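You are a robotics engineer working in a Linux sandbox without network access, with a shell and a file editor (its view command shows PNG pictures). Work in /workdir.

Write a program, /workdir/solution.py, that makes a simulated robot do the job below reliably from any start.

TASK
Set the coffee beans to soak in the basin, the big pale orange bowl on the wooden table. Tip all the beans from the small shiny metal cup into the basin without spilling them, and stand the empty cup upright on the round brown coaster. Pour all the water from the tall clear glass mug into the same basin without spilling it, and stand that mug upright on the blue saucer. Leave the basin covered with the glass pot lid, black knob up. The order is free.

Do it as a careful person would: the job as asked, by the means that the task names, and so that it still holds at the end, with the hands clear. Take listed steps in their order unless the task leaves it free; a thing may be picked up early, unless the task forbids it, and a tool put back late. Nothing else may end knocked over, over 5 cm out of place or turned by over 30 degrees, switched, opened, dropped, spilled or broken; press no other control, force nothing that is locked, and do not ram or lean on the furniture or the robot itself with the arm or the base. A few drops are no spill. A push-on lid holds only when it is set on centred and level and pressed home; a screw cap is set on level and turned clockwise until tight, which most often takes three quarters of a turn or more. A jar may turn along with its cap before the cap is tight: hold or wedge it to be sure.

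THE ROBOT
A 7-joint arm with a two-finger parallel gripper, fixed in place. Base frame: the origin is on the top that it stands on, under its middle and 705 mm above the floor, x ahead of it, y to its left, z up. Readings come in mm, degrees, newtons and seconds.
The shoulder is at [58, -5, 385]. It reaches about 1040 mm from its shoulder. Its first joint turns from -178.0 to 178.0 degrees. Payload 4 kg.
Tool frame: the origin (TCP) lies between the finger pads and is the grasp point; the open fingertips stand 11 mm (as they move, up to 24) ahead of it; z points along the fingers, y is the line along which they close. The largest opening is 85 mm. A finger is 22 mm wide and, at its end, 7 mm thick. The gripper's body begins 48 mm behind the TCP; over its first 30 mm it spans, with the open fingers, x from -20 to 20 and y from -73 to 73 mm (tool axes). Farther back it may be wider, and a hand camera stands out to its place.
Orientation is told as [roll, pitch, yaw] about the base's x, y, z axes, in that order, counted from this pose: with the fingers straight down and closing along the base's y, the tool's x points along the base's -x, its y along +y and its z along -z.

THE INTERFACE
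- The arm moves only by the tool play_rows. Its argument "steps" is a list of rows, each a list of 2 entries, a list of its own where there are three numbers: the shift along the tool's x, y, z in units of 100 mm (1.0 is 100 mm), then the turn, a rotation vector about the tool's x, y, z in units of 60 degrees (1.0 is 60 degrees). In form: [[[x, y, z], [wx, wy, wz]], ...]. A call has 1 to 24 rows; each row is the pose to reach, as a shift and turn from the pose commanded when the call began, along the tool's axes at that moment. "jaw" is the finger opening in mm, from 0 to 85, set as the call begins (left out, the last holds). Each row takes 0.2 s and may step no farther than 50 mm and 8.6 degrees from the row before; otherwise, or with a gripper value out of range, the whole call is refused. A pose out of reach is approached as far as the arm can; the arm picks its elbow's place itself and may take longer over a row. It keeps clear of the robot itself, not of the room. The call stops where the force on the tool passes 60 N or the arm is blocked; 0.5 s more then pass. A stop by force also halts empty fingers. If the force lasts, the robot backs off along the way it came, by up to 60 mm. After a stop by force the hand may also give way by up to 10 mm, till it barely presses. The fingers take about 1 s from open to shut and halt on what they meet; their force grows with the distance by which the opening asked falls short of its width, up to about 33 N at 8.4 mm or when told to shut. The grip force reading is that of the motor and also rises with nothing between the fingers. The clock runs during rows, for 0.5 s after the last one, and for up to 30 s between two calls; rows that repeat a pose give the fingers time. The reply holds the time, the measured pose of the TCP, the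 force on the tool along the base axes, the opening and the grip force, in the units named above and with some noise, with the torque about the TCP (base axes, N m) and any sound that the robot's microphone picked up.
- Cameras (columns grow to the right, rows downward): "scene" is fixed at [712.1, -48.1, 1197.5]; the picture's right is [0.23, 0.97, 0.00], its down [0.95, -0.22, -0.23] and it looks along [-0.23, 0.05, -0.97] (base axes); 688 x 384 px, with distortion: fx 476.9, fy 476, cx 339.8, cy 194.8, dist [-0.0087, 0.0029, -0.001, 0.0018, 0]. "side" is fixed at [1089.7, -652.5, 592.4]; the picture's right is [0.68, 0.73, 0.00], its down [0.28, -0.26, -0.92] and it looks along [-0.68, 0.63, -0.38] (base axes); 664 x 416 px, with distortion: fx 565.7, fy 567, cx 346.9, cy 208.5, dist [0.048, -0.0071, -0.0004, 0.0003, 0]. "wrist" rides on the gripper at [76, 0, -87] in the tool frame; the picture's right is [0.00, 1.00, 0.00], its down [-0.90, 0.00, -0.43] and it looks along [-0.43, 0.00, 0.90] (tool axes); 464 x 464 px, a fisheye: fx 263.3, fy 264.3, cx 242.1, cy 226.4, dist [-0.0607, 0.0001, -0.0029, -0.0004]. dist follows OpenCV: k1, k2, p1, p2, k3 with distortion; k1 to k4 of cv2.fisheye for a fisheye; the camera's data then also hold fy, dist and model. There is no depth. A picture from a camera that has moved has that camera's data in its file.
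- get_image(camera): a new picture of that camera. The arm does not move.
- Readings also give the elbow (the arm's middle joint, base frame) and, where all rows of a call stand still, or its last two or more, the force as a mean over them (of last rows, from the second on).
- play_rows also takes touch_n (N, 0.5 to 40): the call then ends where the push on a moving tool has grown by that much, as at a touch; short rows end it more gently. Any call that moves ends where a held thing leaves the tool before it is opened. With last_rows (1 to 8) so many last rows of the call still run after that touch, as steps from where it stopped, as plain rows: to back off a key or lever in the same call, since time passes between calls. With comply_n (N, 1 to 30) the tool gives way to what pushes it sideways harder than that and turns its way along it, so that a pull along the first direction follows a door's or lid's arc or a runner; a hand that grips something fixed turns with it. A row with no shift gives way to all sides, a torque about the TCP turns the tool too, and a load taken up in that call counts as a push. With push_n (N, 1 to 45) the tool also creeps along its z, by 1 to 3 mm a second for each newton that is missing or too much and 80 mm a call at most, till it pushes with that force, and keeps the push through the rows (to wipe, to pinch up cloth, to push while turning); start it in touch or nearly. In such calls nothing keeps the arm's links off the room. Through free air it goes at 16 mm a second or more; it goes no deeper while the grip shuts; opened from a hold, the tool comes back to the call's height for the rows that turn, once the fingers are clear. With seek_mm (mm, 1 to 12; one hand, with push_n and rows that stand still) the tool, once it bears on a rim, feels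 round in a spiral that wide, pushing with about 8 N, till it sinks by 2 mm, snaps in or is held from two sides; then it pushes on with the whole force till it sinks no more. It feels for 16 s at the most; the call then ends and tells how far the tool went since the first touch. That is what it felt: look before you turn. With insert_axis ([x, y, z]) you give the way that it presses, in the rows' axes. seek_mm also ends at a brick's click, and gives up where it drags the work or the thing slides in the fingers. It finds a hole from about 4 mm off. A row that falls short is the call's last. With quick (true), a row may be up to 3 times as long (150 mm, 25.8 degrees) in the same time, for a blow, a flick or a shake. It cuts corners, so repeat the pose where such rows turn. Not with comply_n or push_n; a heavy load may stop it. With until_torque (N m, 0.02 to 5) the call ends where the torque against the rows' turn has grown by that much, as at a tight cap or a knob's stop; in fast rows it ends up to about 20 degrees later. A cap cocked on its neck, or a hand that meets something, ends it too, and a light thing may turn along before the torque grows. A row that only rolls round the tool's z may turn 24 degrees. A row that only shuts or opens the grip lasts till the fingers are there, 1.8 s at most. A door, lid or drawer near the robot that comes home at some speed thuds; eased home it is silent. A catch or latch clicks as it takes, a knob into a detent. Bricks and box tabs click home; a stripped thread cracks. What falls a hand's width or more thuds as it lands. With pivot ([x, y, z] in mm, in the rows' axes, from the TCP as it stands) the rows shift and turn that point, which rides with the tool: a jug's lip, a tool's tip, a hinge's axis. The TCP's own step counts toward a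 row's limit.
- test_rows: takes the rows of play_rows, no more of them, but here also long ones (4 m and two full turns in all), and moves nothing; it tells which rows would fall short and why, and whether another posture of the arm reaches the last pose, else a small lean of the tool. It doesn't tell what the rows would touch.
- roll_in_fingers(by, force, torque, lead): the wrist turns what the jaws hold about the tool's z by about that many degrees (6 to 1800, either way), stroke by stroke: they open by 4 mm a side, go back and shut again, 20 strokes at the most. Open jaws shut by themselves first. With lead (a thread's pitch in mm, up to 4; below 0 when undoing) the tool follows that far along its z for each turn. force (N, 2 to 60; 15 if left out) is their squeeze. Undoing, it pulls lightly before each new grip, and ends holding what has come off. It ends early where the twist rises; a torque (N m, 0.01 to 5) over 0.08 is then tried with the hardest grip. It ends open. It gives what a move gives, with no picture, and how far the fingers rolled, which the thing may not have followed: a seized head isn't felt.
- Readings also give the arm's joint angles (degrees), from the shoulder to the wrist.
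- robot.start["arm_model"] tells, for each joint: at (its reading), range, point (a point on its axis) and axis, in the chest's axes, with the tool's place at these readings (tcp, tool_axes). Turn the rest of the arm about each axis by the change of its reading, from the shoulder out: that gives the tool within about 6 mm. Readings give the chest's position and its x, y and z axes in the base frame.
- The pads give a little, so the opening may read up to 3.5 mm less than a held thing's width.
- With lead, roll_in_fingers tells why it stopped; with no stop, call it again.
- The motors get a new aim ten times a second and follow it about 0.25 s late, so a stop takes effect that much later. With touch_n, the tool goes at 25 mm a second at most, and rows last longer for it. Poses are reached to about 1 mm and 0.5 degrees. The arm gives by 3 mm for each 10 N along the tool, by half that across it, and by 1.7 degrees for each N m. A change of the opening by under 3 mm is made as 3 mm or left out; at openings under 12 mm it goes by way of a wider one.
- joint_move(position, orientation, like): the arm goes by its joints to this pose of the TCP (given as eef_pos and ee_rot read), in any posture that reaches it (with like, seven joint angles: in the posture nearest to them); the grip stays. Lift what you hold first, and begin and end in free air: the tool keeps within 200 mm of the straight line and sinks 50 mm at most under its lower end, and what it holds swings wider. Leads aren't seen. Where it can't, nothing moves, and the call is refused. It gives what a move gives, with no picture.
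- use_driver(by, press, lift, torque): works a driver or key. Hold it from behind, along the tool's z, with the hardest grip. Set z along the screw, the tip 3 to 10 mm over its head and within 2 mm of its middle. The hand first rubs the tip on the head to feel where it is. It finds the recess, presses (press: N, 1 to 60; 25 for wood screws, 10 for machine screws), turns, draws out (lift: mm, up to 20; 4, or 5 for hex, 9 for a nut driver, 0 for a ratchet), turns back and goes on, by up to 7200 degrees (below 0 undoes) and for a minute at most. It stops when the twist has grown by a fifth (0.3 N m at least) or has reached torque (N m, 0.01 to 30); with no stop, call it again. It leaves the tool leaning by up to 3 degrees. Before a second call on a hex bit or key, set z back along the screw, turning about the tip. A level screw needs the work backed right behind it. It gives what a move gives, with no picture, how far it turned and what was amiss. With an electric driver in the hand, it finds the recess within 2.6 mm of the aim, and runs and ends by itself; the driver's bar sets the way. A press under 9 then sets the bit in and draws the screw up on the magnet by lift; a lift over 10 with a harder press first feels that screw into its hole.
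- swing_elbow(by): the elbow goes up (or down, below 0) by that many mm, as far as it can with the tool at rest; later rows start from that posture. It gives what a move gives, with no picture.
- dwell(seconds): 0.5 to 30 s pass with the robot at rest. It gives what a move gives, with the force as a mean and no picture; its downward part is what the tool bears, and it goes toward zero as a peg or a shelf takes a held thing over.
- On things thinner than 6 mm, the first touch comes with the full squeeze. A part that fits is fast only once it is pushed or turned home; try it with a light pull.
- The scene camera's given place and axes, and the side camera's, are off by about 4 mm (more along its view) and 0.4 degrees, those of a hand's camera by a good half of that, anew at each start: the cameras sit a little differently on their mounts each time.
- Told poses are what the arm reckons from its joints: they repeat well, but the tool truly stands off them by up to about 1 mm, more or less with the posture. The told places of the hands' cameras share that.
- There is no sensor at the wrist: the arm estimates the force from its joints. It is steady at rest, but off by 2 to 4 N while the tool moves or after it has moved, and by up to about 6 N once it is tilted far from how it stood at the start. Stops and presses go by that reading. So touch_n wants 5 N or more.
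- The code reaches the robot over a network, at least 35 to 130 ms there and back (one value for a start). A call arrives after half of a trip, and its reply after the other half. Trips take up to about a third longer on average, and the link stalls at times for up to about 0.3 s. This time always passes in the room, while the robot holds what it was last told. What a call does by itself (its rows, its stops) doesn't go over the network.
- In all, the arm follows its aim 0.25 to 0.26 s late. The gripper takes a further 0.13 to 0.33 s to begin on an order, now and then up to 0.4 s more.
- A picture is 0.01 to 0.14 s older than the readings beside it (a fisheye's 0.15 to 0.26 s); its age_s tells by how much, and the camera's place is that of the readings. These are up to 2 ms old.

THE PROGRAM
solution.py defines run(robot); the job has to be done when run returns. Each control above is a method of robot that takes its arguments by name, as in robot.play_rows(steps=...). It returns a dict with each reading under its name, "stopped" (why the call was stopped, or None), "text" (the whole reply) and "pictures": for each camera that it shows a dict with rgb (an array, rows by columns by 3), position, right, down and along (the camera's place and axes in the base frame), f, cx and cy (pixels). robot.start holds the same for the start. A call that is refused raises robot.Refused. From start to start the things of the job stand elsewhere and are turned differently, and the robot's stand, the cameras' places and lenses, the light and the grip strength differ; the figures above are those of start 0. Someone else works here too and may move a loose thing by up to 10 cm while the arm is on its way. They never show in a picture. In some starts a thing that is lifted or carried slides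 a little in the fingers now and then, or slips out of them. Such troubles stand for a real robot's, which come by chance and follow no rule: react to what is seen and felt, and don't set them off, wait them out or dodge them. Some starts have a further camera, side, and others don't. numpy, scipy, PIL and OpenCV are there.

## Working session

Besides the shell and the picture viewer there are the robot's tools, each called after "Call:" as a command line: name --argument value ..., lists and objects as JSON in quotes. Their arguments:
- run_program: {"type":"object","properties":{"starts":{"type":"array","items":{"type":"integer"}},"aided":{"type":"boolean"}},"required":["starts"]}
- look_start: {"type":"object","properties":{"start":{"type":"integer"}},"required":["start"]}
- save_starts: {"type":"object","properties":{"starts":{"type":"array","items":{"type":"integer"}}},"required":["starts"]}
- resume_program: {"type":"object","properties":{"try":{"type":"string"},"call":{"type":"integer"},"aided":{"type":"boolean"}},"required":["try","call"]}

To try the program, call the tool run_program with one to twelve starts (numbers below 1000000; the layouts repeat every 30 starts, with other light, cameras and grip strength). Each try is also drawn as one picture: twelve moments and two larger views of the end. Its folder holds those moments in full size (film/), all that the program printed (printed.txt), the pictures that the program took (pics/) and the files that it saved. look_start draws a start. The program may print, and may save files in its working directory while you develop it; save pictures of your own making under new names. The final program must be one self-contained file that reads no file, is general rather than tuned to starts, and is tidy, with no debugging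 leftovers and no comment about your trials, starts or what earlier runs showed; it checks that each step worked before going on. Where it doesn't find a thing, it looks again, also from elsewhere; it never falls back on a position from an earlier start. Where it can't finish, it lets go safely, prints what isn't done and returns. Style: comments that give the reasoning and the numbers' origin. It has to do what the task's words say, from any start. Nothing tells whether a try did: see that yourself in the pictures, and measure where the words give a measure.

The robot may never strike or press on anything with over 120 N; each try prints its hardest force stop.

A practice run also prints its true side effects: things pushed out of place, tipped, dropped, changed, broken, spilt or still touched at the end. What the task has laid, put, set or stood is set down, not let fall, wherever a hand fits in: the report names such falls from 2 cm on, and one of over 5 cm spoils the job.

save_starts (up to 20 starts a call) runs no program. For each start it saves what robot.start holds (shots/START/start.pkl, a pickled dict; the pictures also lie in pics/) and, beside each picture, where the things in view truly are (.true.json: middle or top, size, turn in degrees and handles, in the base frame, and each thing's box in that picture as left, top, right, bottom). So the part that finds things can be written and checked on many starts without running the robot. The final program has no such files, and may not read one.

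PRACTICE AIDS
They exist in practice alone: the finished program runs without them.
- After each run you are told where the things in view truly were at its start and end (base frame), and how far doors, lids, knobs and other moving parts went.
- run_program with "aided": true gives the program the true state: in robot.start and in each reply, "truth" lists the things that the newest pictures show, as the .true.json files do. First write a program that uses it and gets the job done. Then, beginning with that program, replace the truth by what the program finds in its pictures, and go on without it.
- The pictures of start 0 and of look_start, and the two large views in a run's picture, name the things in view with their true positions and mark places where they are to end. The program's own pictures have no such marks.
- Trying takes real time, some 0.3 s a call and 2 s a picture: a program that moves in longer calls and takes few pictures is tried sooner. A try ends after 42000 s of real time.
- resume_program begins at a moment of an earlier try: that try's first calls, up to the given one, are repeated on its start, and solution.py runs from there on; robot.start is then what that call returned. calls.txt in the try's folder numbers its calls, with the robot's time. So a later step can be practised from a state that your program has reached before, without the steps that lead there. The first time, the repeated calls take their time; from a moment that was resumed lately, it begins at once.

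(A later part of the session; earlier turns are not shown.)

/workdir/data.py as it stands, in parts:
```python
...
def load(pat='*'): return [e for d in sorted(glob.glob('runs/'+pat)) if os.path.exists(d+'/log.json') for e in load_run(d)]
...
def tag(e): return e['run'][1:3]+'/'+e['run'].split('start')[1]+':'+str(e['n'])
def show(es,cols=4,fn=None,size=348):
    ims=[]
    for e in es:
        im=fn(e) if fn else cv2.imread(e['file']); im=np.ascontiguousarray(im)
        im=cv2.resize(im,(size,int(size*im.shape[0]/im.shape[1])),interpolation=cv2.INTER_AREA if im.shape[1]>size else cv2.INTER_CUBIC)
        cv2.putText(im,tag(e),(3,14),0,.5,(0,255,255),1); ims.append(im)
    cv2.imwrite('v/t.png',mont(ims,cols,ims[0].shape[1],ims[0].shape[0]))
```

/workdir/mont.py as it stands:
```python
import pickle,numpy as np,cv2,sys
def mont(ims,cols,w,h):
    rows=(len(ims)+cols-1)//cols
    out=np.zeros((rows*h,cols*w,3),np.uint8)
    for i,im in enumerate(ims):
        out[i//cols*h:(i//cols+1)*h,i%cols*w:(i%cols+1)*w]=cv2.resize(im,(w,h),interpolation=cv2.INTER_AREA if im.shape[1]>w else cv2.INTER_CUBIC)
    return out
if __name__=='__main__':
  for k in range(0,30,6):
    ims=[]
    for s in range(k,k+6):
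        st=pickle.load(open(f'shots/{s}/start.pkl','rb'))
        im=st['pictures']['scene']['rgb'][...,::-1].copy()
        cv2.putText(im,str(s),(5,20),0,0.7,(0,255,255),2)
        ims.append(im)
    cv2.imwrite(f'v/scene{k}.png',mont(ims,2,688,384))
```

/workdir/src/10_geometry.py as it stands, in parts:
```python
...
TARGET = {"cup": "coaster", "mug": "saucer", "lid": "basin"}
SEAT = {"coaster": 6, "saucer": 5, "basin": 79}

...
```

```bash
cd /workdir; cat src/50_job.py; cat dev/harness.py; cat data.py
```

```text
# ----------------------------------------------------------------------------------------------
# The job.
# ----------------------------------------------------------------------------------------------

LIKELY, SURE = 0.4, 0.7  # search scores: worth a closer look, and beyond doubt
NEARBY = 135  # a thing is first sought this far round its last place, as it may be moved by 100
WIDTH = {"cup": 61.5, "mug": 76.5, "lid": 36.5}  # what the opening reads with the thing held
ON_TARGET = {"cup": 12, "mug": 9, "lid": 9}  # how far off its target's middle a thing may stand


class Job:
    def __init__(self, robot):
        self.robot = robot
        self.where = {}
        self.planner = Planner(Kinematics(robot.start), self.where)
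        self.arm = Arm(robot, self.planner)
        self.missing = set(SIZE)  # to be sought all over the table
        self.unsure = set()  # to be confirmed from close by before the hand goes low
        self.refuted = []  # (name, place) where a closer look found nothing
        self.handle = None  # azimuth of the mug's handle
        self.held = None  # the Grip on what is in the hand
        self.way_back = None  # the path that rights a tipped vessel
        self.emptied = set()
        self.camera_error = 0.0  # how far the wrist camera's told place is off along the tool's y

    # -- looking -------------------------------------------------------------------------------

    def wrist_picture(self):
        arm, data = self.arm, self.robot.get_image(camera="wrist")["pictures"]["wrist"]
        picture = Picture(data, -self.camera_error * arm.R[:, 1])
        parts = gripper_parts(arm.gap)
        if self.held and self.held.name == "cup":
            parts.append(self.held.in_tool(cylinder_points((0, 0), 35, (0, 72))))
        picture.hide(arm.p + part @ arm.R.T for part in parts)
        return picture

    def scene_picture(self):
        picture = Picture(self.robot.get_image(camera="scene")["pictures"]["scene"])
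        tcp, tool, joints, _ = (a[0] for a in self.planner.kin.forward(self.arm.q[None]))
        hand = ball_points(np.c_[place_balls(HAND, tcp, tool), HAND[:, 3] + 6])
        links = [at_height(joints[0], PLATE_TOP), *joints[[1, 3, 5]]]
        links = ball_points(np.c_[links, np.full(4, LINK_RADIUS + 7)])
        picture.hide([*hand, *(np.vstack(links[i:i + 2]) for i in range(3)),
                      cylinder_points(POSTS[0], 36, (PLATE_TOP, 1000))])
        return picture

    def search(self, name, picture, middle, half):
        """The best match round a place, as (score, place)."""
        search = Search(picture, middle, half, 2 if picture.fisheye else 3)
        m, score = getattr(search, "empty_" + name if name in self.emptied else name)()
        score[distance(m.xy, self.planner.kin.shoulder) > 1040] = 0
        for other, place in self.where.items():
            pair = TARGET.get(name) == other or TARGET.get(other) == name
            stacked = pair and max(place[2], middle[2]) > 0
            in_hand = self.held and self.held.name == other
            if other != name and other not in self.missing and not stacked and not in_hand:
                score[distance(m.xy, place) < SIZE[name][0] + SIZE[other][0] - 30] = 0
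        if name in self.missing:
            for place in (place for other, place in self.refuted if other == name):
                score[distance(m.xy, place) < 40] *= 0.5
        best, xy = m.peaks(score, 1)[0]
        return best, at_height(xy, middle[2])

    def locate(self, name, picture):
        """Measure a thing's place in a wrist picture; tells whether the thing is there."""
        score, place = self.search(name, picture, self.where[name], NEARBY)
        if score < LIKELY:
            return False
        self.where[name] = refine(picture, name, place)
        return True

    def lose(self, name):
        self.missing.add(name)
        self.refuted.append((name, self.where[name]))
        return Setback(f"the {name} is not where it was")

    def take_stock(self, picture, middle, half):
        """Seek what is missing, the plainest things first, and note what has been moved."""
        for name in ("saucer", "lid", "cup", "basin", "coaster", "mug"):
            if self.held and self.held.name == name:
                continue
            if name in self.missing:
                score, place = self.search(name, picture, at_height(middle, 0), half)
                found = score > (0.25 if name == "mug" else LIKELY)  # glass shows faintly
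            else:
                score, place = self.search(name, picture, self.where[name], NEARBY)
                # The scene camera's own error reaches 25 mm.
                found = (score > (0.5 if name == "mug" else SURE) and name not in self.emptied
                         and distance(place, self.where[name]) > 30)
            if found:
                self.where[name] = place
                self.missing.discard(name)
                if name == "mug" or score < SURE:
                    self.unsure.add(name)

    def survey(self):
        """Bring all places up to date, by the scene camera and, failing that, the wrist's."""
        shoulder, scene = self.planner.kin.shoulder, self.robot.start["pictures"]["scene"]
        for swing in (0, 45, -90):  # the arm may hide a thing
            goal = self.arm.q + [swing, 0, 0, 0, 0, 0, 0]
            ignore, load = ([self.held.name], self.held.balls()) if self.held else ((), None)
            way = np.linspace(self.arm.q, goal, 12)
            if not swing or self.planner.posture_cost(way, ignore, load).max() < 3:
                self.arm.joint_leg(self.arm.q, goal)
                self.take_stock(self.scene_picture(), shoulder, 1040)
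            if not self.missing:
                break
        if not self.held:
            table = azimuth(np.mean([scene["position"], *self.where.values()], 0) - shoulder)
            for bearing, reach in itertools.product((0, 35, 70, -35, -70), (380, 720)):
                spot = shoulder + reach * heading(table + bearing)
                if self.missing and self.hover(spot):
                    self.take_stock(self.wrist_picture(), spot, 300)
            for name in sorted(self.unsure - self.missing):
                self.inspect(name)
        if self.missing:
            raise Setback("not found: " + ", ".join(sorted(self.missing)))

    def hover(self, place):
        """Put the wrist camera high over a place, if the arm can."""
        for _, posture in self.planner.overviews(place, self.arm.q):
            if self.arm.travel(posture):
                return True
        return False

    def inspect(self, name):
        """Confirm a thing from high above, and see which way the mug's handle points."""
        for _ in range(2):
            place = self.where[name]
            if not self.hover(place):
                break
            picture = self.wrist_picture()
            if not self.locate(name, picture):
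                break
            if distance(place, self.where[name]) < 45:  # else the view is too oblique
                if name == "mug":
                    self.handle = handle_direction(picture, self.where[name])
                self.unsure.discard(name)
                return
        raise self.lose(name)

    def locate_past_load(self, target):
        """Measure the target from over it, or from beside it where the load hides it."""
        if self.locate(target, self.wrist_picture()):
            return
        grip, start = self.held, self.arm.here
        full = grip.name != "lid" and grip.name not in self.emptied
        pitches = (0,) if full or grip.name == "lid" else (0, 20, 45)
        for _, pose in self.planner.lookouts(grip, self.arm.q, start, target, pitches):
            self.arm.go(pose)
            found = self.locate(target, self.wrist_picture())
            self.arm.go(start)
            if found:
                return
        raise self.lose(target)

    # -- handling ------------------------------------------------------------------------------

    def grasp(self, options):
        """Carry out the first grasp (cost, grip, azimuth, posture, ...) that the arm can get to."""
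        option = next((option for option in options if self.arm.travel(option[3])), None)
        if option is None:
            raise Setback("no way to grasp")
        grip, az = option[1:3]
        name, planned = grip.name, self.where[grip.name]
        picture = self.wrist_picture()
        if not self.locate(name, picture):
            raise self.lose(name)
        if distance(planned, self.where[name]) > 30:
            self.unsure |= {name} & {"mug"}
            raise Setback(f"the {name} has been moved")
        if name == "mug":
            self.handle = handle_direction(picture, self.where[name])
            if abs(wrap(self.handle - az - grip.handle)) > 12:
                raise Setback("the mug's handle points another way")
        way = self.planner.approach(grip, self.where[name], az)
        self.arm.go(way[1:3])
        self.check_still_there(name)
        if self.arm.move(way[3:], speed=40, touch_n=8):
            raise Setback(f"the hand met something on its way round the {name}")
        if abs(self.arm.jaw(0) - WIDTH[name]) > 5:
            raise Setback(f"the fingers missed the {name}")
        self.held = grip
        if name == "cup":  # the fingers have centred it, which shows the camera's sideways error
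            self.calibrate()
        return option

    def check_still_there(self, name):
        picture = self.wrist_picture()
        score, place = self.search(name, picture, self.where[name], NEARBY)
        if distance(place, self.where[name]) > 10 and score > 0.5:
            self.where[name] = place
            self.unsure |= {name} & {"mug"}
            raise Setback(f"the {name} has been moved")

    def calibrate(self):
        picture = Picture(self.robot.get_image(camera="wrist")["pictures"]["wrist"])
        seen = refine(picture, "cup", at_height(self.arm.p, self.where["cup"][2]))
        self.camera_error = float((seen - self.arm.p) @ self.arm.R[:, 1])

    def check_grip(self):
        if abs(self.arm.gap - WIDTH[self.held.name]) > 5:
            raise Setback(f"the {self.held.name} has slipped out")
        self.wrist_picture()

    def lower(self, place, az):
        """Set what is held down on a place, by touch."""
        grip = self.held
        above = grip.upright(place, az, LIFT)
        if self.arm.p[2] > above.p[0, 2]:
            self.arm.go(self.planner.carry(grip, self.arm.here, above)[-2:], speed=100)
        for _ in range(3):  # the force reading may jump in free air, so a high touch is repeated
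            before = self.arm.p[2]
            if not self.arm.move(grip.upright(place, az, -14), speed=12, touch_n=6):
                raise Setback(f"nothing bears the {grip.name}")
            if self.arm.p[2] < place[2] + grip.height + 6 or before - self.arm.p[2] < 2:
                break
        self.arm.jaw(85)
        self.where[grip.name], self.held = place, None
        if grip.handle is not None:
            self.handle = az + grip.handle
        way = self.planner.approach(grip, place, az)[::-1]
        return Path(way.p + (self.arm.p - way.p[0]), way.R)

    def turn_mug(self):
        """Turn the mug where it stands, just off the table, so that its handle points away."""
        _, grip, az, _, by = self.grasp(self.planner.twists(self.handle))
        place = self.where["mug"]
        self.arm.go(grip.tool(place + 3 * UP, turn(UP, az + np.linspace(0, by, 9))), speed=20, spin=25)
        self.arm.go(self.lower(place, az + by)[1:], speed=100)

    def pick_up(self, name):
        pour = name != "lid" and name not in self.emptied
        options = self.planner.errands(name, pour, self.handle if name == "mug" else None)
        for _ in range(3):
            if not options and name == "mug":
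                self.turn_mug()
                options = self.planner.errands(name, pour, self.handle)
        self.grasp(options)
        self.arm.go(self.arm.shifted(LIFT * UP), speed=50)
        self.check_grip()

    def pour(self):
        grip, arm, planner = self.held, self.arm, self.planner
        for _ in range(3):
            for _, az, side, _ in planner.pours(grip, arm.q, arm.here):
                tips = planner.tipping(grip, az, side)[0]
                way = planner.carry(grip, arm.here, tips[:1])
                if arm.can_follow(way + tips):
                    break
            else:
                raise Setback(f"no way to pour from the {grip.name}")
            planned = self.where["basin"]
            arm.go(way[:-2])
            self.check_grip()
            self.locate_past_load("basin")
            if distance(planned, self.where["basin"]) < 30:
                break
        tips = planner.tipping(grip, az, side)[0]
        self.way_back = tips[::-1]
        arm.go(tips[:6], spin=20)  # nothing leaves before 60 degrees
        self.wrist_picture()
        arm.go(tips[6:], spin=8)
        arm.rest(1.5)
        self.check_grip()
        arm.go(self.way_back)
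        self.way_back = None
        self.check_grip()
        self.emptied.add(grip.name)

    def put_on_target(self):
        grip, arm, planner = self.held, self.arm, self.planner
        name, target = grip.name, TARGET[grip.name]
        for _ in range(3):
            seat = planner.seat(target)
            for _, az in planner.set_downs(grip, arm.q, arm.here, seat, [name, target]):
                way = planner.carry(grip, arm.here, grip.upright(seat, az, LIFT))
                if arm.can_follow(way):
                    break
            else:
                raise Setback(f"no way to set the {name} down")
            arm.go(way[:-2])
            self.check_grip()
            self.locate_past_load(target)
            if distance(seat, self.where[target]) < 30:
                break
        way = self.lower(planner.seat(target), az)
        arm.go(way[1:2], speed=80)
        self.wrist_picture()
        arm.go(way[2:], speed=120)

    def on_target(self, name):
        picture = self.wrist_picture()
        for thing in (name, TARGET[name]):
            if not self.locate(thing, picture):
                self.inspect(thing)
        return distance(self.where[name], self.where[TARGET[name]]) < ON_TARGET[name]

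    def recover(self):
        """Get to a safe state: what is held upright and lifted, or else the hand open and clear."""
        arm = self.arm
        if self.held and abs(arm.jaw(0) - WIDTH[self.held.name]) > 5:
            self.where[self.held.name] = at_height(arm.p, 0)
            self.unsure.add(self.held.name)
            self.held = None
        if self.way_back:
            nearest = np.abs(rotvec(self.way_back.R @ arm.R.T)).sum(1).argmin()
            arm.move(self.way_back[nearest:])
            self.way_back = None
        if not self.held and arm.p[2] < 200:
            arm.jaw(85)
            arm.move(arm.shifted(-70 * arm.R[:, 2]), speed=60)
        if arm.p[2] < 260:
            arm.move(arm.shifted((260 - arm.p[2]) * UP), speed=120)

    def errand(self, name):
        """Empty a vessel into the basin and stand it on its target, or put the lid on."""
        for _ in range(8):
            try:
                self.survey()
                if not self.held:
                    self.pick_up(name)
                if name != "lid" and name not in self.emptied:
                    self.pour()
                self.put_on_target()
                if self.on_target(name):
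                    return True
                print(f"The {name} stands off the middle of the {TARGET[name]}.")
            except Setback as setback:
                print(f"Looking again: {setback}.")
                self.recover()
        return False


def run(robot):
    job = Job(robot)
    for name in ("cup", "mug", "lid"):
        if not job.errand(name):
            print(f"Not done: {name}")
            return
    job.recover()
    print("Done.")


# ---- development harness (not part of the final program) ----
import json, time, sys, pickle
np.set_printoptions(precision=1, suppress=True, linewidth=200)
NM={'cup of coffee beans':'cup','popcorn bowl':'basin','cork coaster':'coaster','glass mug':'mug','saucer':'saucer','glass pot lid':'lid'}
OVERRIDE=True
class Proxy:
    def __init__(s, robot):
        s.r=robot; s.start=robot.start; s.Refused=robot.Refused; s.T={}; s.job=None; s.n=0; s.t=0; s.rel=None; s.pics=[]; s.take(robot.start,'start')
    def place(s,n):
        t=s.T[n]; c=np.array(t['centre'],float)
        if n=='mug': c=c-19.5*heading(t['yaw'])
        return at_height(c,t['foot_top_z'][0])
    def take(s,o,what):
        for t in o.get('truth') or []:
            n=NM.get(t['name'])
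            if not n: continue
            old=s.T.get(n); s.T[n]=t
            held=s.job and s.job.held and s.job.held.name==n
            if old and not held and (np.abs(np.subtract(old['centre'],t['centre'])).max()>2 or abs(old['tilt']-t['tilt'])>1):
                print(f'    [{s.n}] TRUTH {n} moved during {what}',old['centre'],'->',t['centre'],'yaw',old['yaw'],t['yaw'],'tilt',t['tilt'])
    def __getattr__(s,k):
        f=getattr(s.r,k)
        def g(**a):
            o=f(**a); s.n+=1; s.take(o,k); who=[sys._getframe(i).f_code.co_name for i in (1,2,3)]
            if 't' in o: s.t=o['t']
            if k=='get_image':
                j=s.job; s.pics.append(dict(n=s.n,cam=a['camera'],who=who,p=j.arm.p.tolist(),R=j.arm.R.tolist(),q=j.arm.q.tolist(),gap=j.arm.gap,held=j.held and [j.held.name,j.held.dip,j.held.height,j.held.handle],emptied=sorted(j.emptied),err=j.camera_error,truth=dict(s.T),seen=[NM[t['name']] for t in o.get('truth') or [] if t['name'] in NM],where={k:v.tolist() for k,v in j.where.items()},pos=list(map(float,o['pictures'][a['camera']]['position']))))
                json.dump(s.pics,open('log.json','w'))
            elif 'eef_pos' in o:
                x=''; j=s.job
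                if j.held and j.held.name in s.T and any(NM.get(t['name'])==j.held.name for t in o.get('truth') or []):
                    R=Rotation.from_euler('xyz',o['ee_rot'],degrees=True).as_matrix()@FINGERS_DOWN; A=R@hand_axes(0,j.held.dip).T
                    t=s.T[j.held.name]; rel=(np.array(t['centre'])-o['eef_pos'])@A
                    x=f" rel {rel} tilt {t['tilt']} / {np.degrees(np.arccos(A[2,2])):.0f}"
                snd=o.get('sound') or o.get('sounds') or ''
                print(f"    [{s.n}] {o['t']:.1f} {k[:5]} {who[2] if who[1] in ('go','travel','joint_leg') else who[1]} {np.array(o['eef_pos'])} F{np.array(o['contact_force'])} gap {o['finger_gap']} {o['grip_force']}{x} {(o['stopped'] or '')[:70]} {snd}")
            return o
        return g
_init=Job.__init__
def _i(self,robot): _init(self,robot); robot.job=self
Job.__init__=_i
_locate=Job.locate
def _l(self,name,picture):
    P=self.robot; sc,pl=self.search(name,picture,self.where[name],NEARBY); old=self.where[name]; ok=_locate(self,name,picture)
    who=sys._getframe(1).f_code.co_name
    if name not in P.T: print(f'  locate {name} {who} score {sc:.2f} ok {ok} {self.where[name]}'); return ok
    tr=P.place(name); e=(self.where[name] if ok else pl)-tr; y=self.arm.R[:,1]
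    print(f'  locate {name} {who} score {sc:.2f} ok {ok} err {e[:2]} lateral {e@y:.1f}')
    blind=self.held and self.held.name=='cup' and name=='coaster' and distance(self.arm.p,tr)<60
    if OVERRIDE and not blind and distance(old,tr)<NEARBY and (not ok or distance(e,0*e)>7):
        print('  OVERRIDE',name); self.where[name]=at_height(tr,old[2]); return True
    return ok
Job.locate=_l
_hd=handle_direction
def handle_direction(picture,place):
    h=_hd(picture,place); T=PROXY.T
    if 'mug' not in T: print('  handle',h); return h
    e=float(wrap(h-T['mug']['yaw'])); print(f'  handle {h} err {e:.0f}')
    if OVERRIDE and abs(e)>6: print('  OVERRIDE handle'); return T['mug']['yaw']
    return h
_ts=Job.take_stock
def _t(self,*a):
    _ts(self,*a); P=self.robot
    print('  stock',{n:(int(distance(p,P.place(n))) if n in P.T else p.round().tolist()) for n,p in self.where.items()},'missing',self.missing,'unsure',self.unsure)
Job.take_stock=_t
_g=Job.grasp
def _gg(self,options):
    print('  GRASP',[(round(float(o[0]),1),o[1].name,o[1].dip,o[1].height,o[1].handle,round(float(o[2])))+tuple(o[4:]) for o in options[:2]]); o=_g(self,options); print('  camera error',round(self.camera_error,2)); return o
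Job.grasp=_gg
_run=run
def run(robot):
    global PROXY
    PROXY=Proxy(robot); t=time.time(); _run(PROXY)
    print('END sim',PROXY.t,'calls',PROXY.n,'real',round(time.time()-t),'cpu',round(time.process_time()))
import sys,glob,time,pickle,json,os
exec(''.join(open(f).read() for f in sorted(glob.glob('src/*.py'))))
from mont import mont
np.set_printoptions(precision=1,suppress=True,linewidth=170)
def load_run(d):
    L=json.load(open(d+'/log.json')); fs=sorted(f for f in glob.glob(d+'/pics/*.png') if not f.split('/')[-1].startswith('000'))
    out=[]; k=0
    for e in L:
        while k<len(fs):
            j=json.load(open(fs[k][:-4]+'.json')); k+=1
            if fs[k-1].endswith(e['cam']+'.png') and np.allclose(j['position'],e['pos'],atol=.11): e['file']=fs[k-1]; e['lens']=j; e['run']=d.split('/')[-1]; e['p']=np.array(e['p']); e['R']=np.array(e['R']); out.append(e); break
    return out
def load(pat='*'): return [e for d in sorted(glob.glob('runs/'+pat)) if os.path.exists(d+'/log.json') for e in load_run(d)]
def true(e,n):
    t=e['truth'][n]; c=np.array(t['centre'],float)
    if n=='mug': c=c-19.5*heading(t['yaw'])
    return at_height(c,t['foot_top_z'][0])
def grip(e): return Grip(*e['held']) if e['held'] else None
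def raw(e): d=dict(e['lens']); d['rgb']=cv2.imread(e['file'])[...,::-1]; return d
def picture(e,err=True,hide_cup=True):
    d=raw(e)
    if e['cam']=='scene': return Picture(d)
    pic=Picture(d,-e['err']*e['R'][:,1]*err); parts=gripper_parts(e['gap']); g=grip(e)
    if g and g.name=='cup' and hide_cup: parts.append(g.in_tool(cylinder_points((0,0),35,(0,72))))
    pic.hide(e['p']+part@e['R'].T for part in parts); return pic
def tag(e): return e['run'][1:3]+'/'+e['run'].split('start')[1]+':'+str(e['n'])
def show(es,cols=4,fn=None,size=348):
    ims=[]
    for e in es:
        im=fn(e) if fn else cv2.imread(e['file']); im=np.ascontiguousarray(im)
        im=cv2.resize(im,(size,int(size*im.shape[0]/im.shape[1])),interpolation=cv2.INTER_AREA if im.shape[1]>size else cv2.INTER_CUBIC)
        cv2.putText(im,tag(e),(3,14),0,.5,(0,255,255),1); ims.append(im)
    cv2.imwrite('v/t.png',mont(ims,cols,ims[0].shape[1],ims[0].shape[0]))
```

```bash
cd /workdir; cat mock.py; cat t.py; cat tv1.py; cat mont.py; ls runs; ls runs/010_start1 | head -20
```

```text
import sys,glob,time,pickle,json
import tplan
exec(''.join(open(f).read() for f in sorted(glob.glob('src/*.py'))))
np.set_printoptions(precision=1,suppress=True,linewidth=170)
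class Refused(Exception): pass
class Mock:
    Refused=Refused
    def __init__(s,seed,move=None,verbose=False):
        s.start,s.W,s.h=tplan.layout(seed); s.kin=Kinematics(s.start); s.q=np.array(s.start['joint angles'],float); s.gap=85.3; s.held=None; s.t=0; s.n=0; s.pics=0
        s.move=move; s.rng=np.random.default_rng(seed); s.mingap=(99,''); s.v=verbose; s.poured={}
    def pose(s): p,R=s.kin.forward(s.q[None])[:2]; return p[0],R[0]
    def reply(s,stopped=None):
        p,R=s.pose(); s.n+=1
        return {'t':s.t,'eef_pos':p.tolist(),'ee_rot':Rotation.from_matrix(R@FINGERS_DOWN).as_euler('xyz',degrees=True).tolist(),'joint angles':s.q.tolist(),'finger_gap':s.gap,'stopped':stopped,'text':'','contact_force':[0,0,0]}
    def update(s):
        p,R=s.pose()
        if s.held:
            n,off,A=s.held; s.W[n]=p+R@off; M=R@A
            if n=='mug': s.h=float(azimuth(M[:,0]))
            if M[2,2]<-0.3: s.poured[n]=distance(s.W[n]+M[:,2]*SIZE[n][1],s.W['basin']).round()
        if s.move and s.move!=(s.held or [0])[0] and distance(p,s.W[s.move])<200 and p[2]<300:
            for _ in range(100):
                new=s.W[s.move]+s.rng.uniform(50,100)*heading(s.rng.uniform(0,360))
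                if all(distance(new,v)>SIZE[k][0]+SIZE[s.move][0]+30 for k,v in s.W.items() if k!=s.move) and distance(new,s.kin.shoulder)<940 and (np.abs(new[:2]-PLATE_MIDDLE)-PLATE_HALF).max()>SIZE[s.move][0]+15: s.W[s.move]=new; break
            s.move=None
    def play_rows(s,steps,jaw=None,touch_n=None):
        p0,R0=s.pose(); a=np.array(steps,float); assert 1<=len(a)<=24
        d=np.diff(np.r_[np.zeros((1,2,3)),a],axis=0); assert np.linalg.norm(d[:,0],axis=1).max()<=.5 and np.linalg.norm(d[:,1],axis=1).max()<=8.6/60,np.linalg.norm(d,axis=2).max(0)
        if jaw is not None:
            if jaw>80:
                s.gap=85.3
                if s.held: s.W[s.held[0]]=s.W[s.held[0]].copy()
                s.held=None
            elif not s.held:
                s.gap=0
                for n in WIDTH:
                    if distance(p0,s.W[n])<12 and p0[2]<s.W[n][2]+SIZE[n][1]+8: s.held=(n,(s.W[n]-p0)@R0,R0.T@turn(UP,s.h)); s.gap=WIDTH[n]
        last=p0
        for sh,w in a:
            p=p0+R0@sh*100; R=R0@turn(w,60.); s.t+=max(.2,np.linalg.norm(p-last)/25 if touch_n else 0); last=p
            for _ in range(4): q,e,_=s.kin.step(s.q[None],p[None],R[None]); s.q=q[0]
            s.update()
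            if e[0]>3: return s.reply('short')
            if s.held and touch_n:
                n=s.held[0]; floor=max([0]+[SEAT[k] for k in SEAT if distance(s.W[k],s.W[n])<SIZE[k][0]])
                if s.W[n][2]<floor: s.t+=.5; return s.reply('touch')
        s.t+=.5; return s.reply()
    def test_rows(s,steps): return {'text':'every row is in reach'}
    def dwell(s,seconds): s.t+=seconds; return s.reply()
    def joint_move(s,position,orientation,like): s.t+=1+np.abs(np.array(like)-s.q).max()/25; s.q=np.array(like); s.update(); return s.reply()
    def get_image(s,camera): s.pics+=1; return {'pictures':{camera:s.start['pictures'][camera]}}
def search(self,name,picture,middle,half):
    w=self.robot.W[name]
    if self.held and self.held.name=='cup' and name=='coaster' and distance(self.arm.p,w)<60 and picture.fisheye: return 0.1,middle
    if np.abs(w-middle)[:2].max()>half: return 0.1,middle
    return 0.9,at_height(w+(0 if picture.fisheye else np.array([8,-9,0])),middle[2])
Job.search=search
def refine(picture,name,place): return place
def handle_direction(picture,place): return M.h
if __name__=='__main__':
  for seed in eval(sys.argv[1]):
    mv=sys.argv[2] if len(sys.argv)>2 else None
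    if mv=='any': mv=list(SIZE)[(seed+seed//30)%6]
    M=Mock(seed,mv); t=time.time(); print('==',seed,mv); run(M)
    print('   sim %.0f calls %d pics %d cpu %.0f'%(M.t,M.n,M.pics,time.time()-t),{n:round(float(distance(M.W[n],M.W[k]))) for n,k in TARGET.items()},M.poured,flush=True)
from data import *
D=load()
def torque(kin,q,load):
    tcp,R,J,A=(a[0] for a in kin.forward(np.array(q)[None])); z=R[:,2]
    pts=[(2.33,(J[1]+J[3])/2),(.93,J[3]+.24*(J[5]-J[3])),(.678,J[3]+.86*(J[5]-J[3])),(.678,J[5]+45*z),(.5,J[5]+130*z),(1.2,J[5]+220*z),(load,tcp)]
    return sum(m*9.81*np.cross((p-J[1])/1000,-UP)@A[1] for m,p in pts)
for run in sorted({e['run'] for e in D}):
    s=int(run.split('start')[1]); kin=Kinematics(pickle.load(open(f'shots/{s}/start.pkl','rb')))
    for e in D:
        if e['run']==run and e['who'][1] in('check_still_there',) and 'cup' in e['emptied'] and 'mug' not in e['emptied']:
            q=np.array(e['q'])[None]; R=e['R'][None]
            for d in np.linspace(0,85,10):
                for _ in range(3): q=kin.step(q,(e['p']+d*e['R'][:,2])[None],R)[0]
            q0=q.copy(); p0=kin.forward(q)[0]
            for _ in range(4): q=kin.step(q,p0+30*UP,R)[0]
            qq=q.copy(); qq[0,1]=q0[0,1]
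            print(tag(e),q0[0],'torque',round(torque(kin,q0[0],.62),1),'r',distance(p0[0],(60,0)).round(),'lift dq',(q-q0)[0],'frozen shoulder ->',(kin.forward(qq)[0]-p0)[0])
    print('  max empty',max(round(torque(kin,e['q'],0),1) for e in D if e['run']==run))
from tplan import *
exec(open('src/40_vision.py').read()+open('src/45_things.py').read())
def hide_arm(pic,kin,q):
    tcp,tool,J,_=kin.forward(np.array(q)[None]); J=J[0]
    hand=ball_points(np.c_[place_balls(HAND,tcp,tool)[0],HAND[:,3]+6])
    links=ball_points(np.c_[np.vstack([at_height(J[0],100),J[1],J[3],J[5]]),np.full(4,62)])
    pic.hide(list(hand)+[np.vstack(links[i:i+2]) for i in range(3)]+[cylinder_points(POSTS[0],36,(100,1000))])
if __name__=='__main__':
  cam=sys.argv[1]; res={}
  for s in eval(sys.argv[2]):
    st,W,h=layout(s); pic=Picture(st['pictures'][cam]); kin=Kinematics(st)
    if cam=='scene': hide_arm(pic,kin,st['joint angles'])
    else: pic.hide([np.array(st['eef_pos'])+p@FINGERS_DOWN for p in gripper_parts(85)])
    S=Search(pic,(300,0),950,3.0)
    for n in (sys.argv[3].split(',') if len(sys.argv)>3 else SIZE):
        m,sc=getattr(S,n)(); sc=sc*(np.linalg.norm(m.xy-[60,0],axis=-1)<1080); pk=m.peaks(sc,4)
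        d=np.linalg.norm(m.xy-W[n],axis=-1); t=sc[d<35].max(); f=np.where(d>50,sc,0); i=np.unravel_index(f.argmax(),f.shape)
        vis=m.mean(np.float32(1)+0*sc,0,1)  if 0 else m.clear[d<SIZE[n][0]].mean()
        res.setdefault(n,[]).append((t,f.max(),s,vis,m.xy[i].copy()))
  for n,r in res.items():
    v=[a for a in r if a[3]>0.9]
    print(n,'visible',len(v),'true pct',np.percentile([a[0] for a in v],[0,5,25,50]).round(2).tolist() if v else '','false pct',np.percentile([a[1] for a in r],[50,90,100]).round(2).tolist())
    print('   low',[(a[2],round(float(a[0]),2),round(float(a[1]),2)) for a in sorted(v,key=lambda a:a[0]-a[1])[:6]],'high false',[(a[2],round(float(a[1]),2),a[4].tolist()) for a in sorted(r,key=lambda a:-a[1])[:3]])
import pickle,numpy as np,cv2,sys
def mont(ims,cols,w,h):
    rows=(len(ims)+cols-1)//cols
    out=np.zeros((rows*h,cols*w,3),np.uint8)
    for i,im in enumerate(ims):
        out[i//cols*h:(i//cols+1)*h,i%cols*w:(i%cols+1)*w]=cv2.resize(im,(w,h),interpolation=cv2.INTER_AREA if im.shape[1]>w else cv2.INTER_CUBIC)
    return out
if __name__=='__main__':
  for k in range(0,30,6):
    ims=[]
    for s in range(k,k+6):
        st=pickle.load(open(f'shots/{s}/start.pkl','rb'))
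        im=st['pictures']['scene']['rgb'][...,::-1].copy()
        cv2.putText(im,str(s),(5,20),0,0.7,(0,255,255),2)
        ims.append(im)
    cv2.imwrite(f'v/scene{k}.png',mont(ims,2,688,384))
003_start0
004_start0
005_start2
006_start4
010_start1
010_start14
010_start33
010_start38
010_start49
010_start60
calls.txt
film
film.png
log.json
pics
printed.txt
solution.py
```

```bash
cd /workdir; cat > t2.py <<'E'
from data import *
import collections
D=load()
print(collections.Counter((e['cam'],tuple(e['who'][:3]),e['held'] and e['held'][0]) for e in D).most_common())
E
OMP_NUM_THREADS=1 python3 t2.py | tr '(' '\n' | paste - - - | cut -c1-150; cat shots/0/pics/*scene.true.json | head -c 3000
```

```text
[		'scene', 
'scene_picture', 'survey', 'errand'), None), 49), 		'wrist', 
'wrist_picture', 'grasp', '_gg'), None), 44), 		'wrist', 
'wrist_picture', 'check_still_there', 'grasp'), None), 42), 		'wrist', 
'wrist_picture', 'check_grip', 'pour'), 'cup'), 18), 		'wrist', 
'wrist_picture', 'check_grip', 'pour'), 'mug'), 18), 		'wrist', 
'wrist_picture', 'put_on_target', 'errand'), None), 17), 		'wrist', 
'wrist_picture', 'on_target', 'errand'), None), 17), 		'wrist', 
'wrist_picture', 'inspect', 'survey'), None), 16), 		'wrist', 
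'wrist_picture', 'locate_past_load', 'put_on_target'), 'cup'), 12), 		'wrist', 
'calibrate', 'grasp', '_gg'), 'cup'), 6), 		'wrist', 
'wrist_picture', 'check_grip', 'pick_up'), 'cup'), 6), 		'wrist', 
'wrist_picture', 'locate_past_load', 'pour'), 'cup'), 6), 		'wrist', 
'wrist_picture', 'pour', 'errand'), 'cup'), 6), 		'wrist', 
'wrist_picture', 'check_grip', 'put_on_target'), 'cup'), 6), 		'wrist', 
'wrist_picture', 'locate_past_load', 'pour'), 'mug'), 6), 		'wrist', 
'wrist_picture', 'pour', 'errand'), 'mug'), 6), 		'wrist', 
'wrist_picture', 'check_grip', 'put_on_target'), 'mug'), 6), 		'wrist', 
'wrist_picture', 'locate_past_load', 'put_on_target'), 'mug'), 6), 		'wrist', 
'wrist_picture', 'check_grip', 'pick_up'), 'lid'), 5), 		'wrist', 
'wrist_picture', 'check_grip', 'put_on_target'), 'lid'), 5), 		'wrist', 
'wrist_picture', 'locate_past_load', 'put_on_target'), 'lid'), 5), 		'wrist', 
'wrist_picture', 'check_grip', 'pick_up'), 'mug'), 5), 		'scene', 
'scene_picture', 'survey', 'errand'), 'mug'), 2)]		
{"time_s": 0.0, "things": [{"name": "cup of coffee beans", "centre": [771.0, 96.0, 35.0], "size": [64.0, 62.0, 70.0], "yaw": 61.0, "tilt": 0, "foot_top_z": [0.0, 70.0], "box": [392, 305, 421, 334]}, {"name": "popcorn bowl", "centre": [554.0, -18.0, 43.0], "size": [190.0, 185.0, 86.0], "yaw": -60.0, "tilt": 0, "foot_top_z": [0.0, 86.0], "box": [296, 199, 378, 279]}, {"name": "cork coaster", "centre": [636.0, 383.0, 3.0], "size": [96.0, 96.0, 6.0], "yaw": -62.0, "tilt": 0, "foot_top_z": [0.0, 6.0], "box": [480, 219, 519, 257]}, {"name": "glass mug", "centre": [174.0, -263.0, 75.0], "size": [117.0, 78.0, 150.0], "yaw": 176.0, "tilt": 0, "foot_top_z": [0.0, 150.0], "handles": [[123.0, -259.0, 86.0]], "box": [183, 88, 230, 146]}, {"name": "saucer", "centre": [386.0, -147.0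, 8.0], "size": [150.0, 150.0, 16.0], "yaw": 52.0, "tilt": 0, "foot_top_z": [0.0, 16.0], "box": [244, 163, 302, 219]}, {"name": "glass pot lid", "centre": [354.0, 141.0, 28.0], "size": [214.0, 214.0, 56.0], "yaw": -135.0, "tilt": 0, "foot_top_z": [0.0, 56.0], "handles": [[354.0, 141.0, 48.0]], "box": [337, 116, 420, 196]}]}
```

```bash
cd /workdir; sed -i 's/"lid": 36.5/"lid": 41.4/' src/50_job.py; sed -i 's/"basin": 79}/"basin": 86}/' src/10_geometry.py; cat > t2.py <<'E'
from data import *
D=load()
es=[e for e in D if e['held'] and e['held'][0]=='cup' and e['run'].endswith(('60','38'))]
print([(tag(e),e['who'][1:]) for e in es])
show(es[:20],5,size=300)
E
OMP_NUM_THREADS=1 python3 t2.py
```

```text
[('10/38:16', ['grasp', '_gg']), ('10/38:18', ['check_grip', 'pick_up']), ('10/38:21', ['check_grip', 'pour']), ('10/38:22', ['locate_past_load', 'pour']), ('10/38:24', ['pour', 'errand']), ('10/38:29', ['check_grip', 'pour']), ('10/38:31', ['check_grip', 'pour']), ('10/38:34', ['check_grip', 'put_on_target']), ('10/38:35', ['locate_past_load', 'put_on_target']), ('10/38:37', ['locate_past_load', 'put_on_target']), ('10/60:23', ['grasp', '_gg']), ('10/60:25', ['check_grip', 'pick_up']), ('10/60:28', ['check_grip', 'pour']), ('10/60:29', ['locate_past_load', 'pour']), ('10/60:31', ['pour', 'errand']), ('10/60:36', ['check_grip', 'pour']), ('10/60:38', ['check_grip', 'pour']), ('10/60:41', ['check_grip', 'put_on_target']), ('10/60:42', ['locate_past_load', 'put_on_target']), ('10/60:44', ['locate_past_load', 'put_on_target'])]
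```

View /workdir/v/t.png

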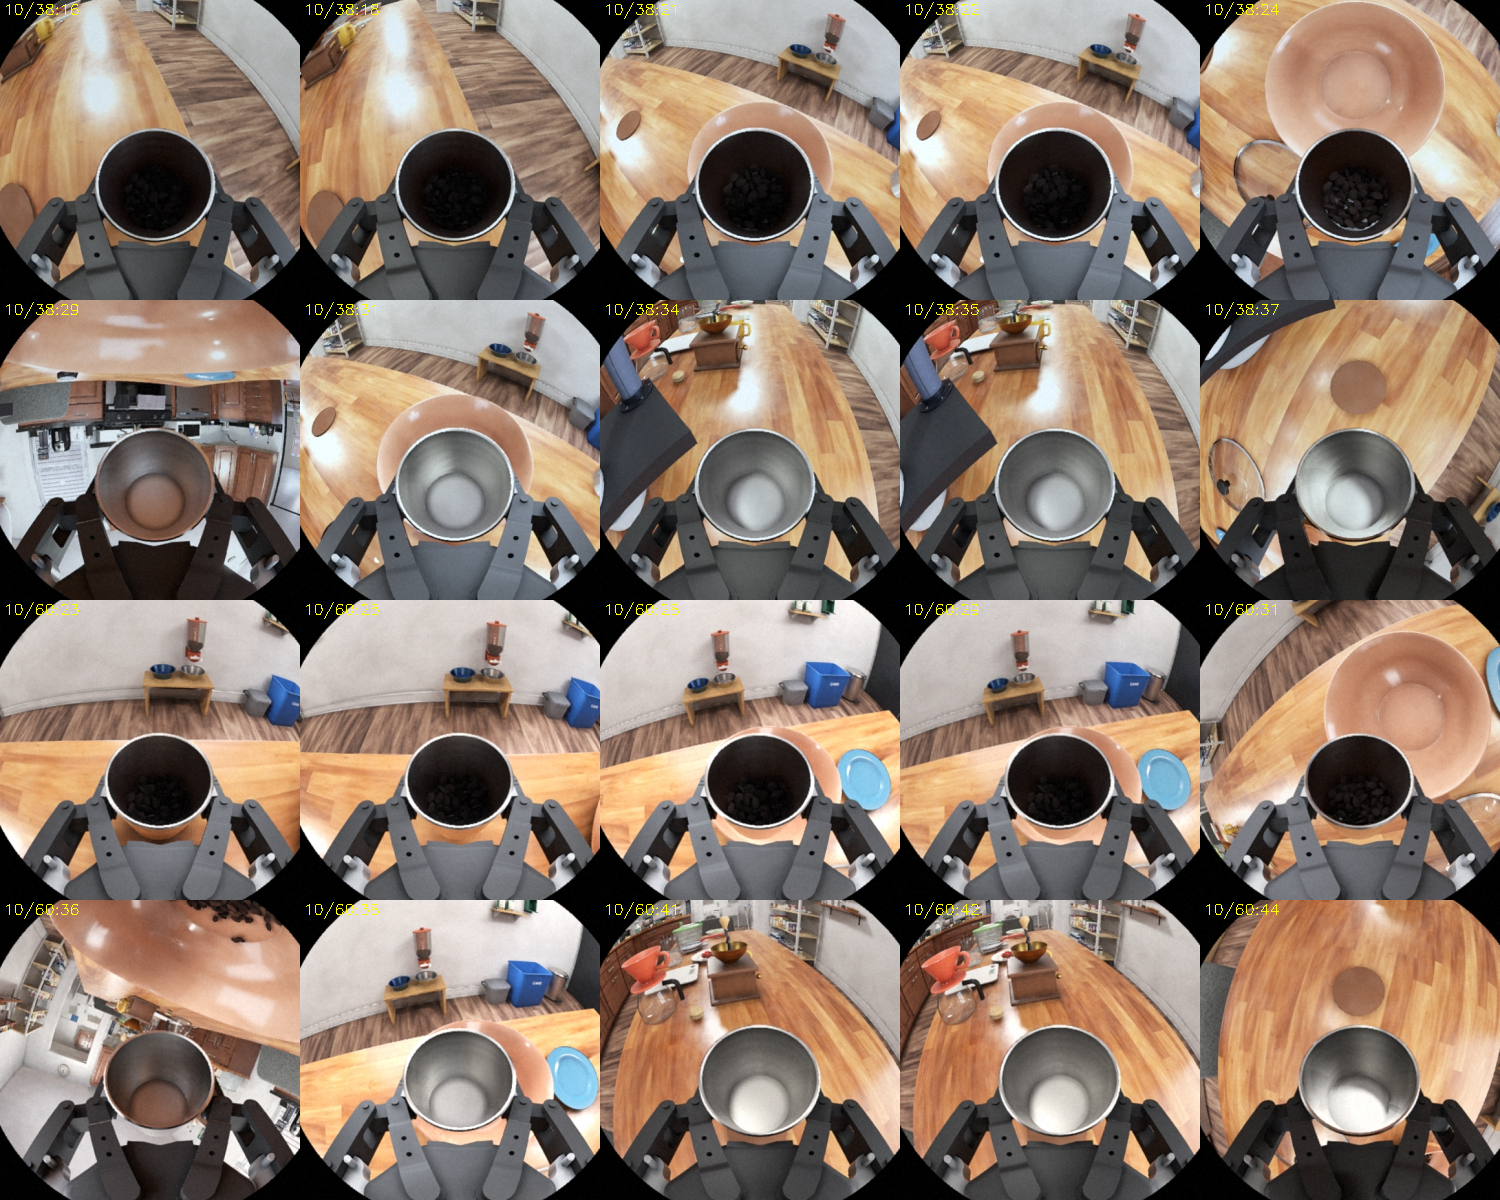

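```bash
cd /workdir; cat > t2.py <<'E'
from data import *
D=load()
es=[e for e in D if e['held'] and e['held'][0]=='mug' and e['cam']=='wrist' and e['who'][1]!='locate_past_load' and e['run'].endswith(('t1','38','14','60'))]
print([(tag(e),e['who'][1:]) for e in es])
show(es[:24],6,size=280)
E
OMP_NUM_THREADS=1 python3 t2.py
```

```text
[('10/1:135', ['check_grip', 'pour']), ('10/1:138', ['pour', 'errand']), ('10/1:142', ['check_grip', 'pour']), ('10/1:144', ['check_grip', 'pour']), ('10/1:147', ['check_grip', 'put_on_target']), ('10/14:64', ['check_grip', 'pick_up']), ('10/14:67', ['check_grip', 'pour']), ('10/14:70', ['pour', 'errand']), ('10/14:74', ['check_grip', 'pour']), ('10/14:76', ['check_grip', 'pour']), ('10/14:79', ['check_grip', 'put_on_target']), ('10/38:57', ['check_grip', 'pick_up']), ('10/38:60', ['check_grip', 'pour']), ('10/38:63', ['pour', 'errand']), ('10/38:67', ['check_grip', 'pour']), ('10/38:69', ['check_grip', 'pour']), ('10/38:72', ['check_grip', 'put_on_target']), ('10/60:62', ['check_grip', 'pick_up']), ('10/60:65', ['check_grip', 'pour']), ('10/60:68', ['pour', 'errand']), ('10/60:72', ['check_grip', 'pour']), ('10/60:74', ['check_grip', 'pour']), ('10/60:77', ['check_grip', 'put_on_target'])]
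```

View /workdir/v/t.png

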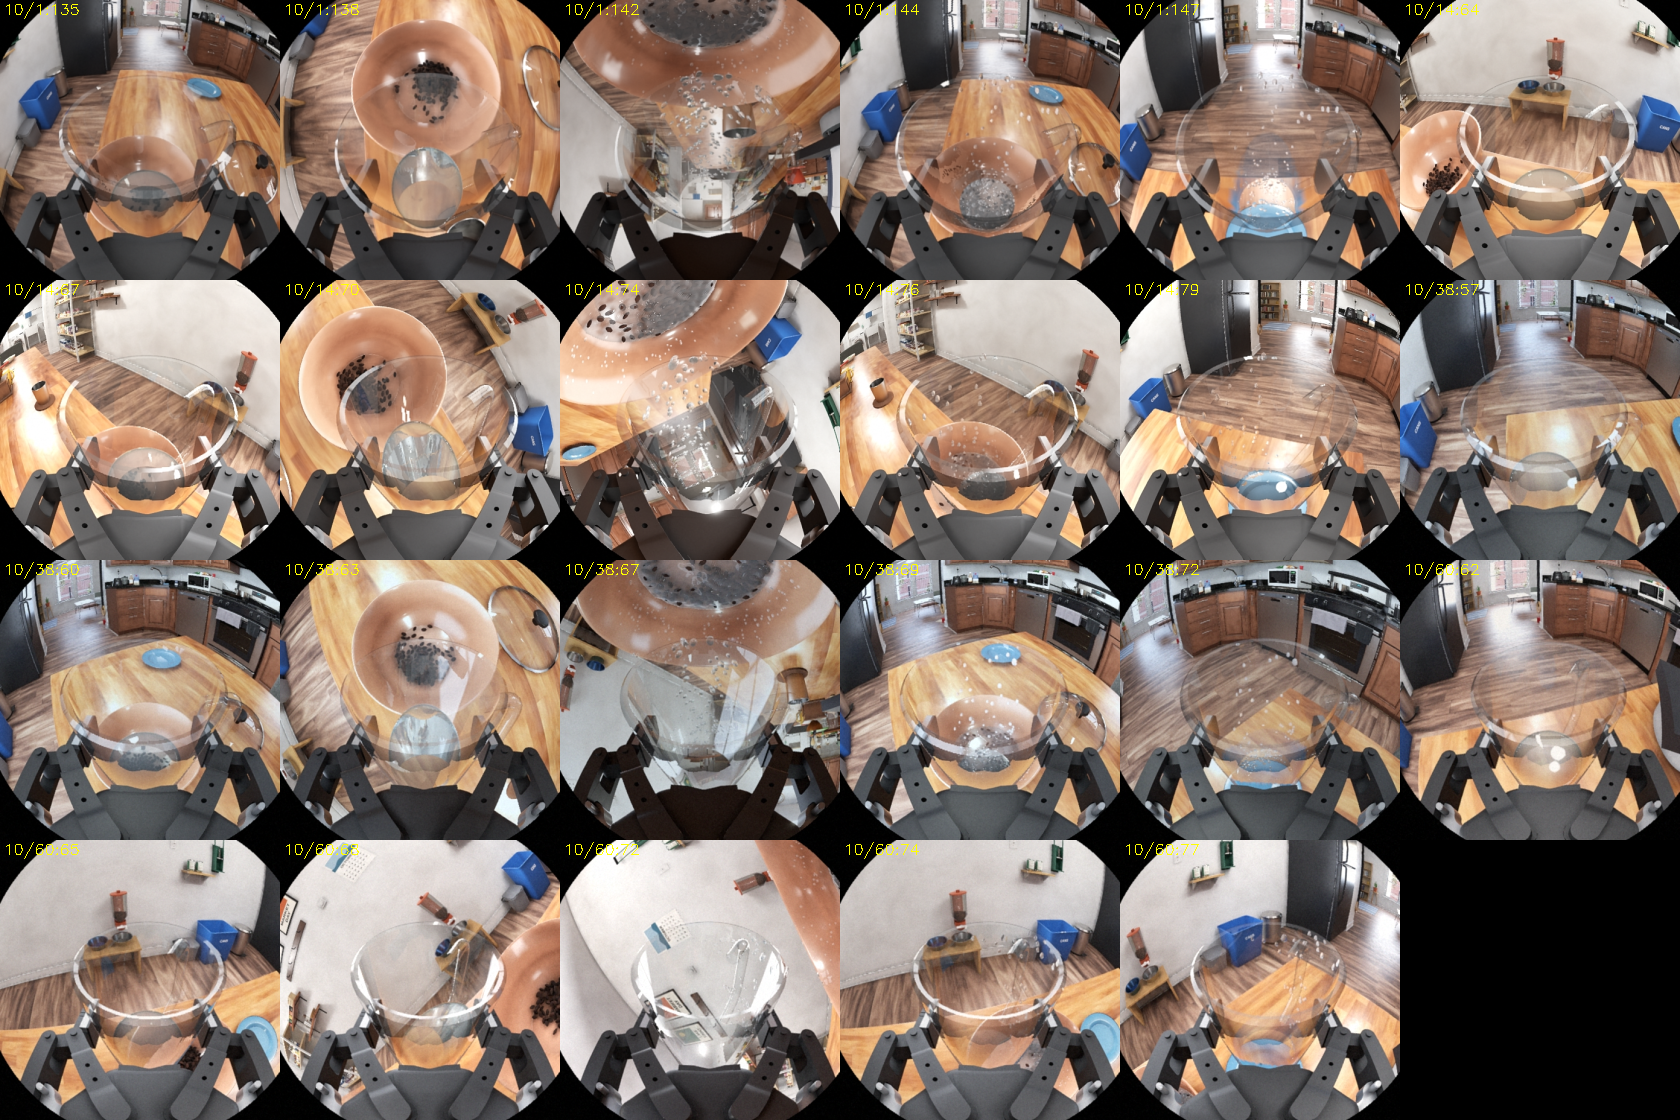

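```bash
cd /workdir; grep -H -B2 -A1 "TRUTH" runs/010_*/printed.txt | cut -c10-230 | head -90; cat > t2.py <<'E'
from data import *
D=load()
es=[e for e in D if e['cam']=='wrist' and e['who'][1] in('put_on_target','on_target') and e['run'].endswith(('t1','38','14','60'))]
print([(tag(e),e['who'][1:]) for e in es])
show(es[:24],6,size=280)
E
OMP_NUM_THREADS=1 python3 t2.py
```

```text
start38/printed.txt-  locate lid grasp score 0.90 ok True err [-3.2  2.2] lateral -1.7
start38/printed.txt-    [87] 181.0 play_ grasp [ 368.7 -169.3  134.5] F[ 1.7 -0.9 -2.9] gap 85.1 0.1  
start38/printed.txt:    [89] TRUTH lid moved during play_rows [354.0, -141.0, 28.0] -> [384.0, -224.0, 28.0] yaw -45.0 -46.0 tilt 0
start38/printed.txt-    [89] 185.3 play_ grasp [ 350.6 -138.9   57.3] F[ 1.7 -0.5 -1.6] gap 85.1 0.1  

start60/printed.txt-  stock {'saucer': 1, 'lid': 1, 'cup': 1, 'basin': 0, 'coaster': 0, 'mug': 0} missing set() unsure set()
start60/printed.txt-  GRASP [(0.9, 'lid', 65, 57, None, -120), (0.9, 'lid', 65, 57, None, -105)]
start60/printed.txt:    [127] TRUTH lid moved during joint_move [359.0, 138.0, 28.0] -> [328.0, 137.0, 28.0] yaw -135.0 -136.0 tilt 0
start60/printed.txt-    [127] 260.1 joint <genexpr> [384.2 184.  124.2] F[-0.1 -2.9  1. ] gap 85.2 0.1  
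start60/printed.txt:    [128] TRUTH lid moved during get_image [328.0, 137.0, 28.0] -> [284.0, 136.0, 28.0] yaw -136.0 -137.0 tilt 0
start60/printed.txt-  locate lid grasp score 0.91 ok True err [72.4  2.5] lateral -61.5
start60/printed.txt-  OVERRIDE lid
start60/printed.txt-Looking again: the lid has been moved.
start60/printed.txt:    [129] TRUTH lid moved during play_rows [284.0, 136.0, 28.0] -> [262.0, 136.0, 28.0] yaw -137.0 -137.0 tilt 0
start60/printed.txt-    [129] 262.3 play_ recover [384.8 183.9 124.8] F[ 0.2 -2.9  1.2] gap 85.2 0.1  
[('10/1:42', ['put_on_target', 'errand']), ('10/1:44', ['on_target', 'errand']), ('10/1:153', ['put_on_target', 'errand']), ('10/1:155', ['on_target', 'errand']), ('10/1:177', ['put_on_target', 'errand']), ('10/1:179', ['on_target', 'errand']), ('10/1:200', ['put_on_target', 'errand']), ('10/1:202', ['on_target', 'errand']), ('10/14:39', ['put_on_target', 'errand']), ('10/14:41', ['on_target', 'errand']), ('10/14:85', ['put_on_target', 'errand']), ('10/14:87', ['on_target', 'errand']), ('10/14:123', ['put_on_target', 'errand']), ('10/14:125', ['on_target', 'errand']), ('10/38:43', ['put_on_target', 'errand']), ('10/38:45', ['on_target', 'errand']), ('10/38:78', ['put_on_target', 'errand']), ('10/38:80', ['on_target', 'errand']), ('10/38:118', ['put_on_target', 'errand']), ('10/38:120', ['on_target', 'errand']), ('10/60:50', ['put_on_target', 'errand']), ('10/60:52', ['on_target', 'errand']), ('10/60:83', ['put_on_target', 'errand']), ('10/60:85', ['on_target', 'errand'])]
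```

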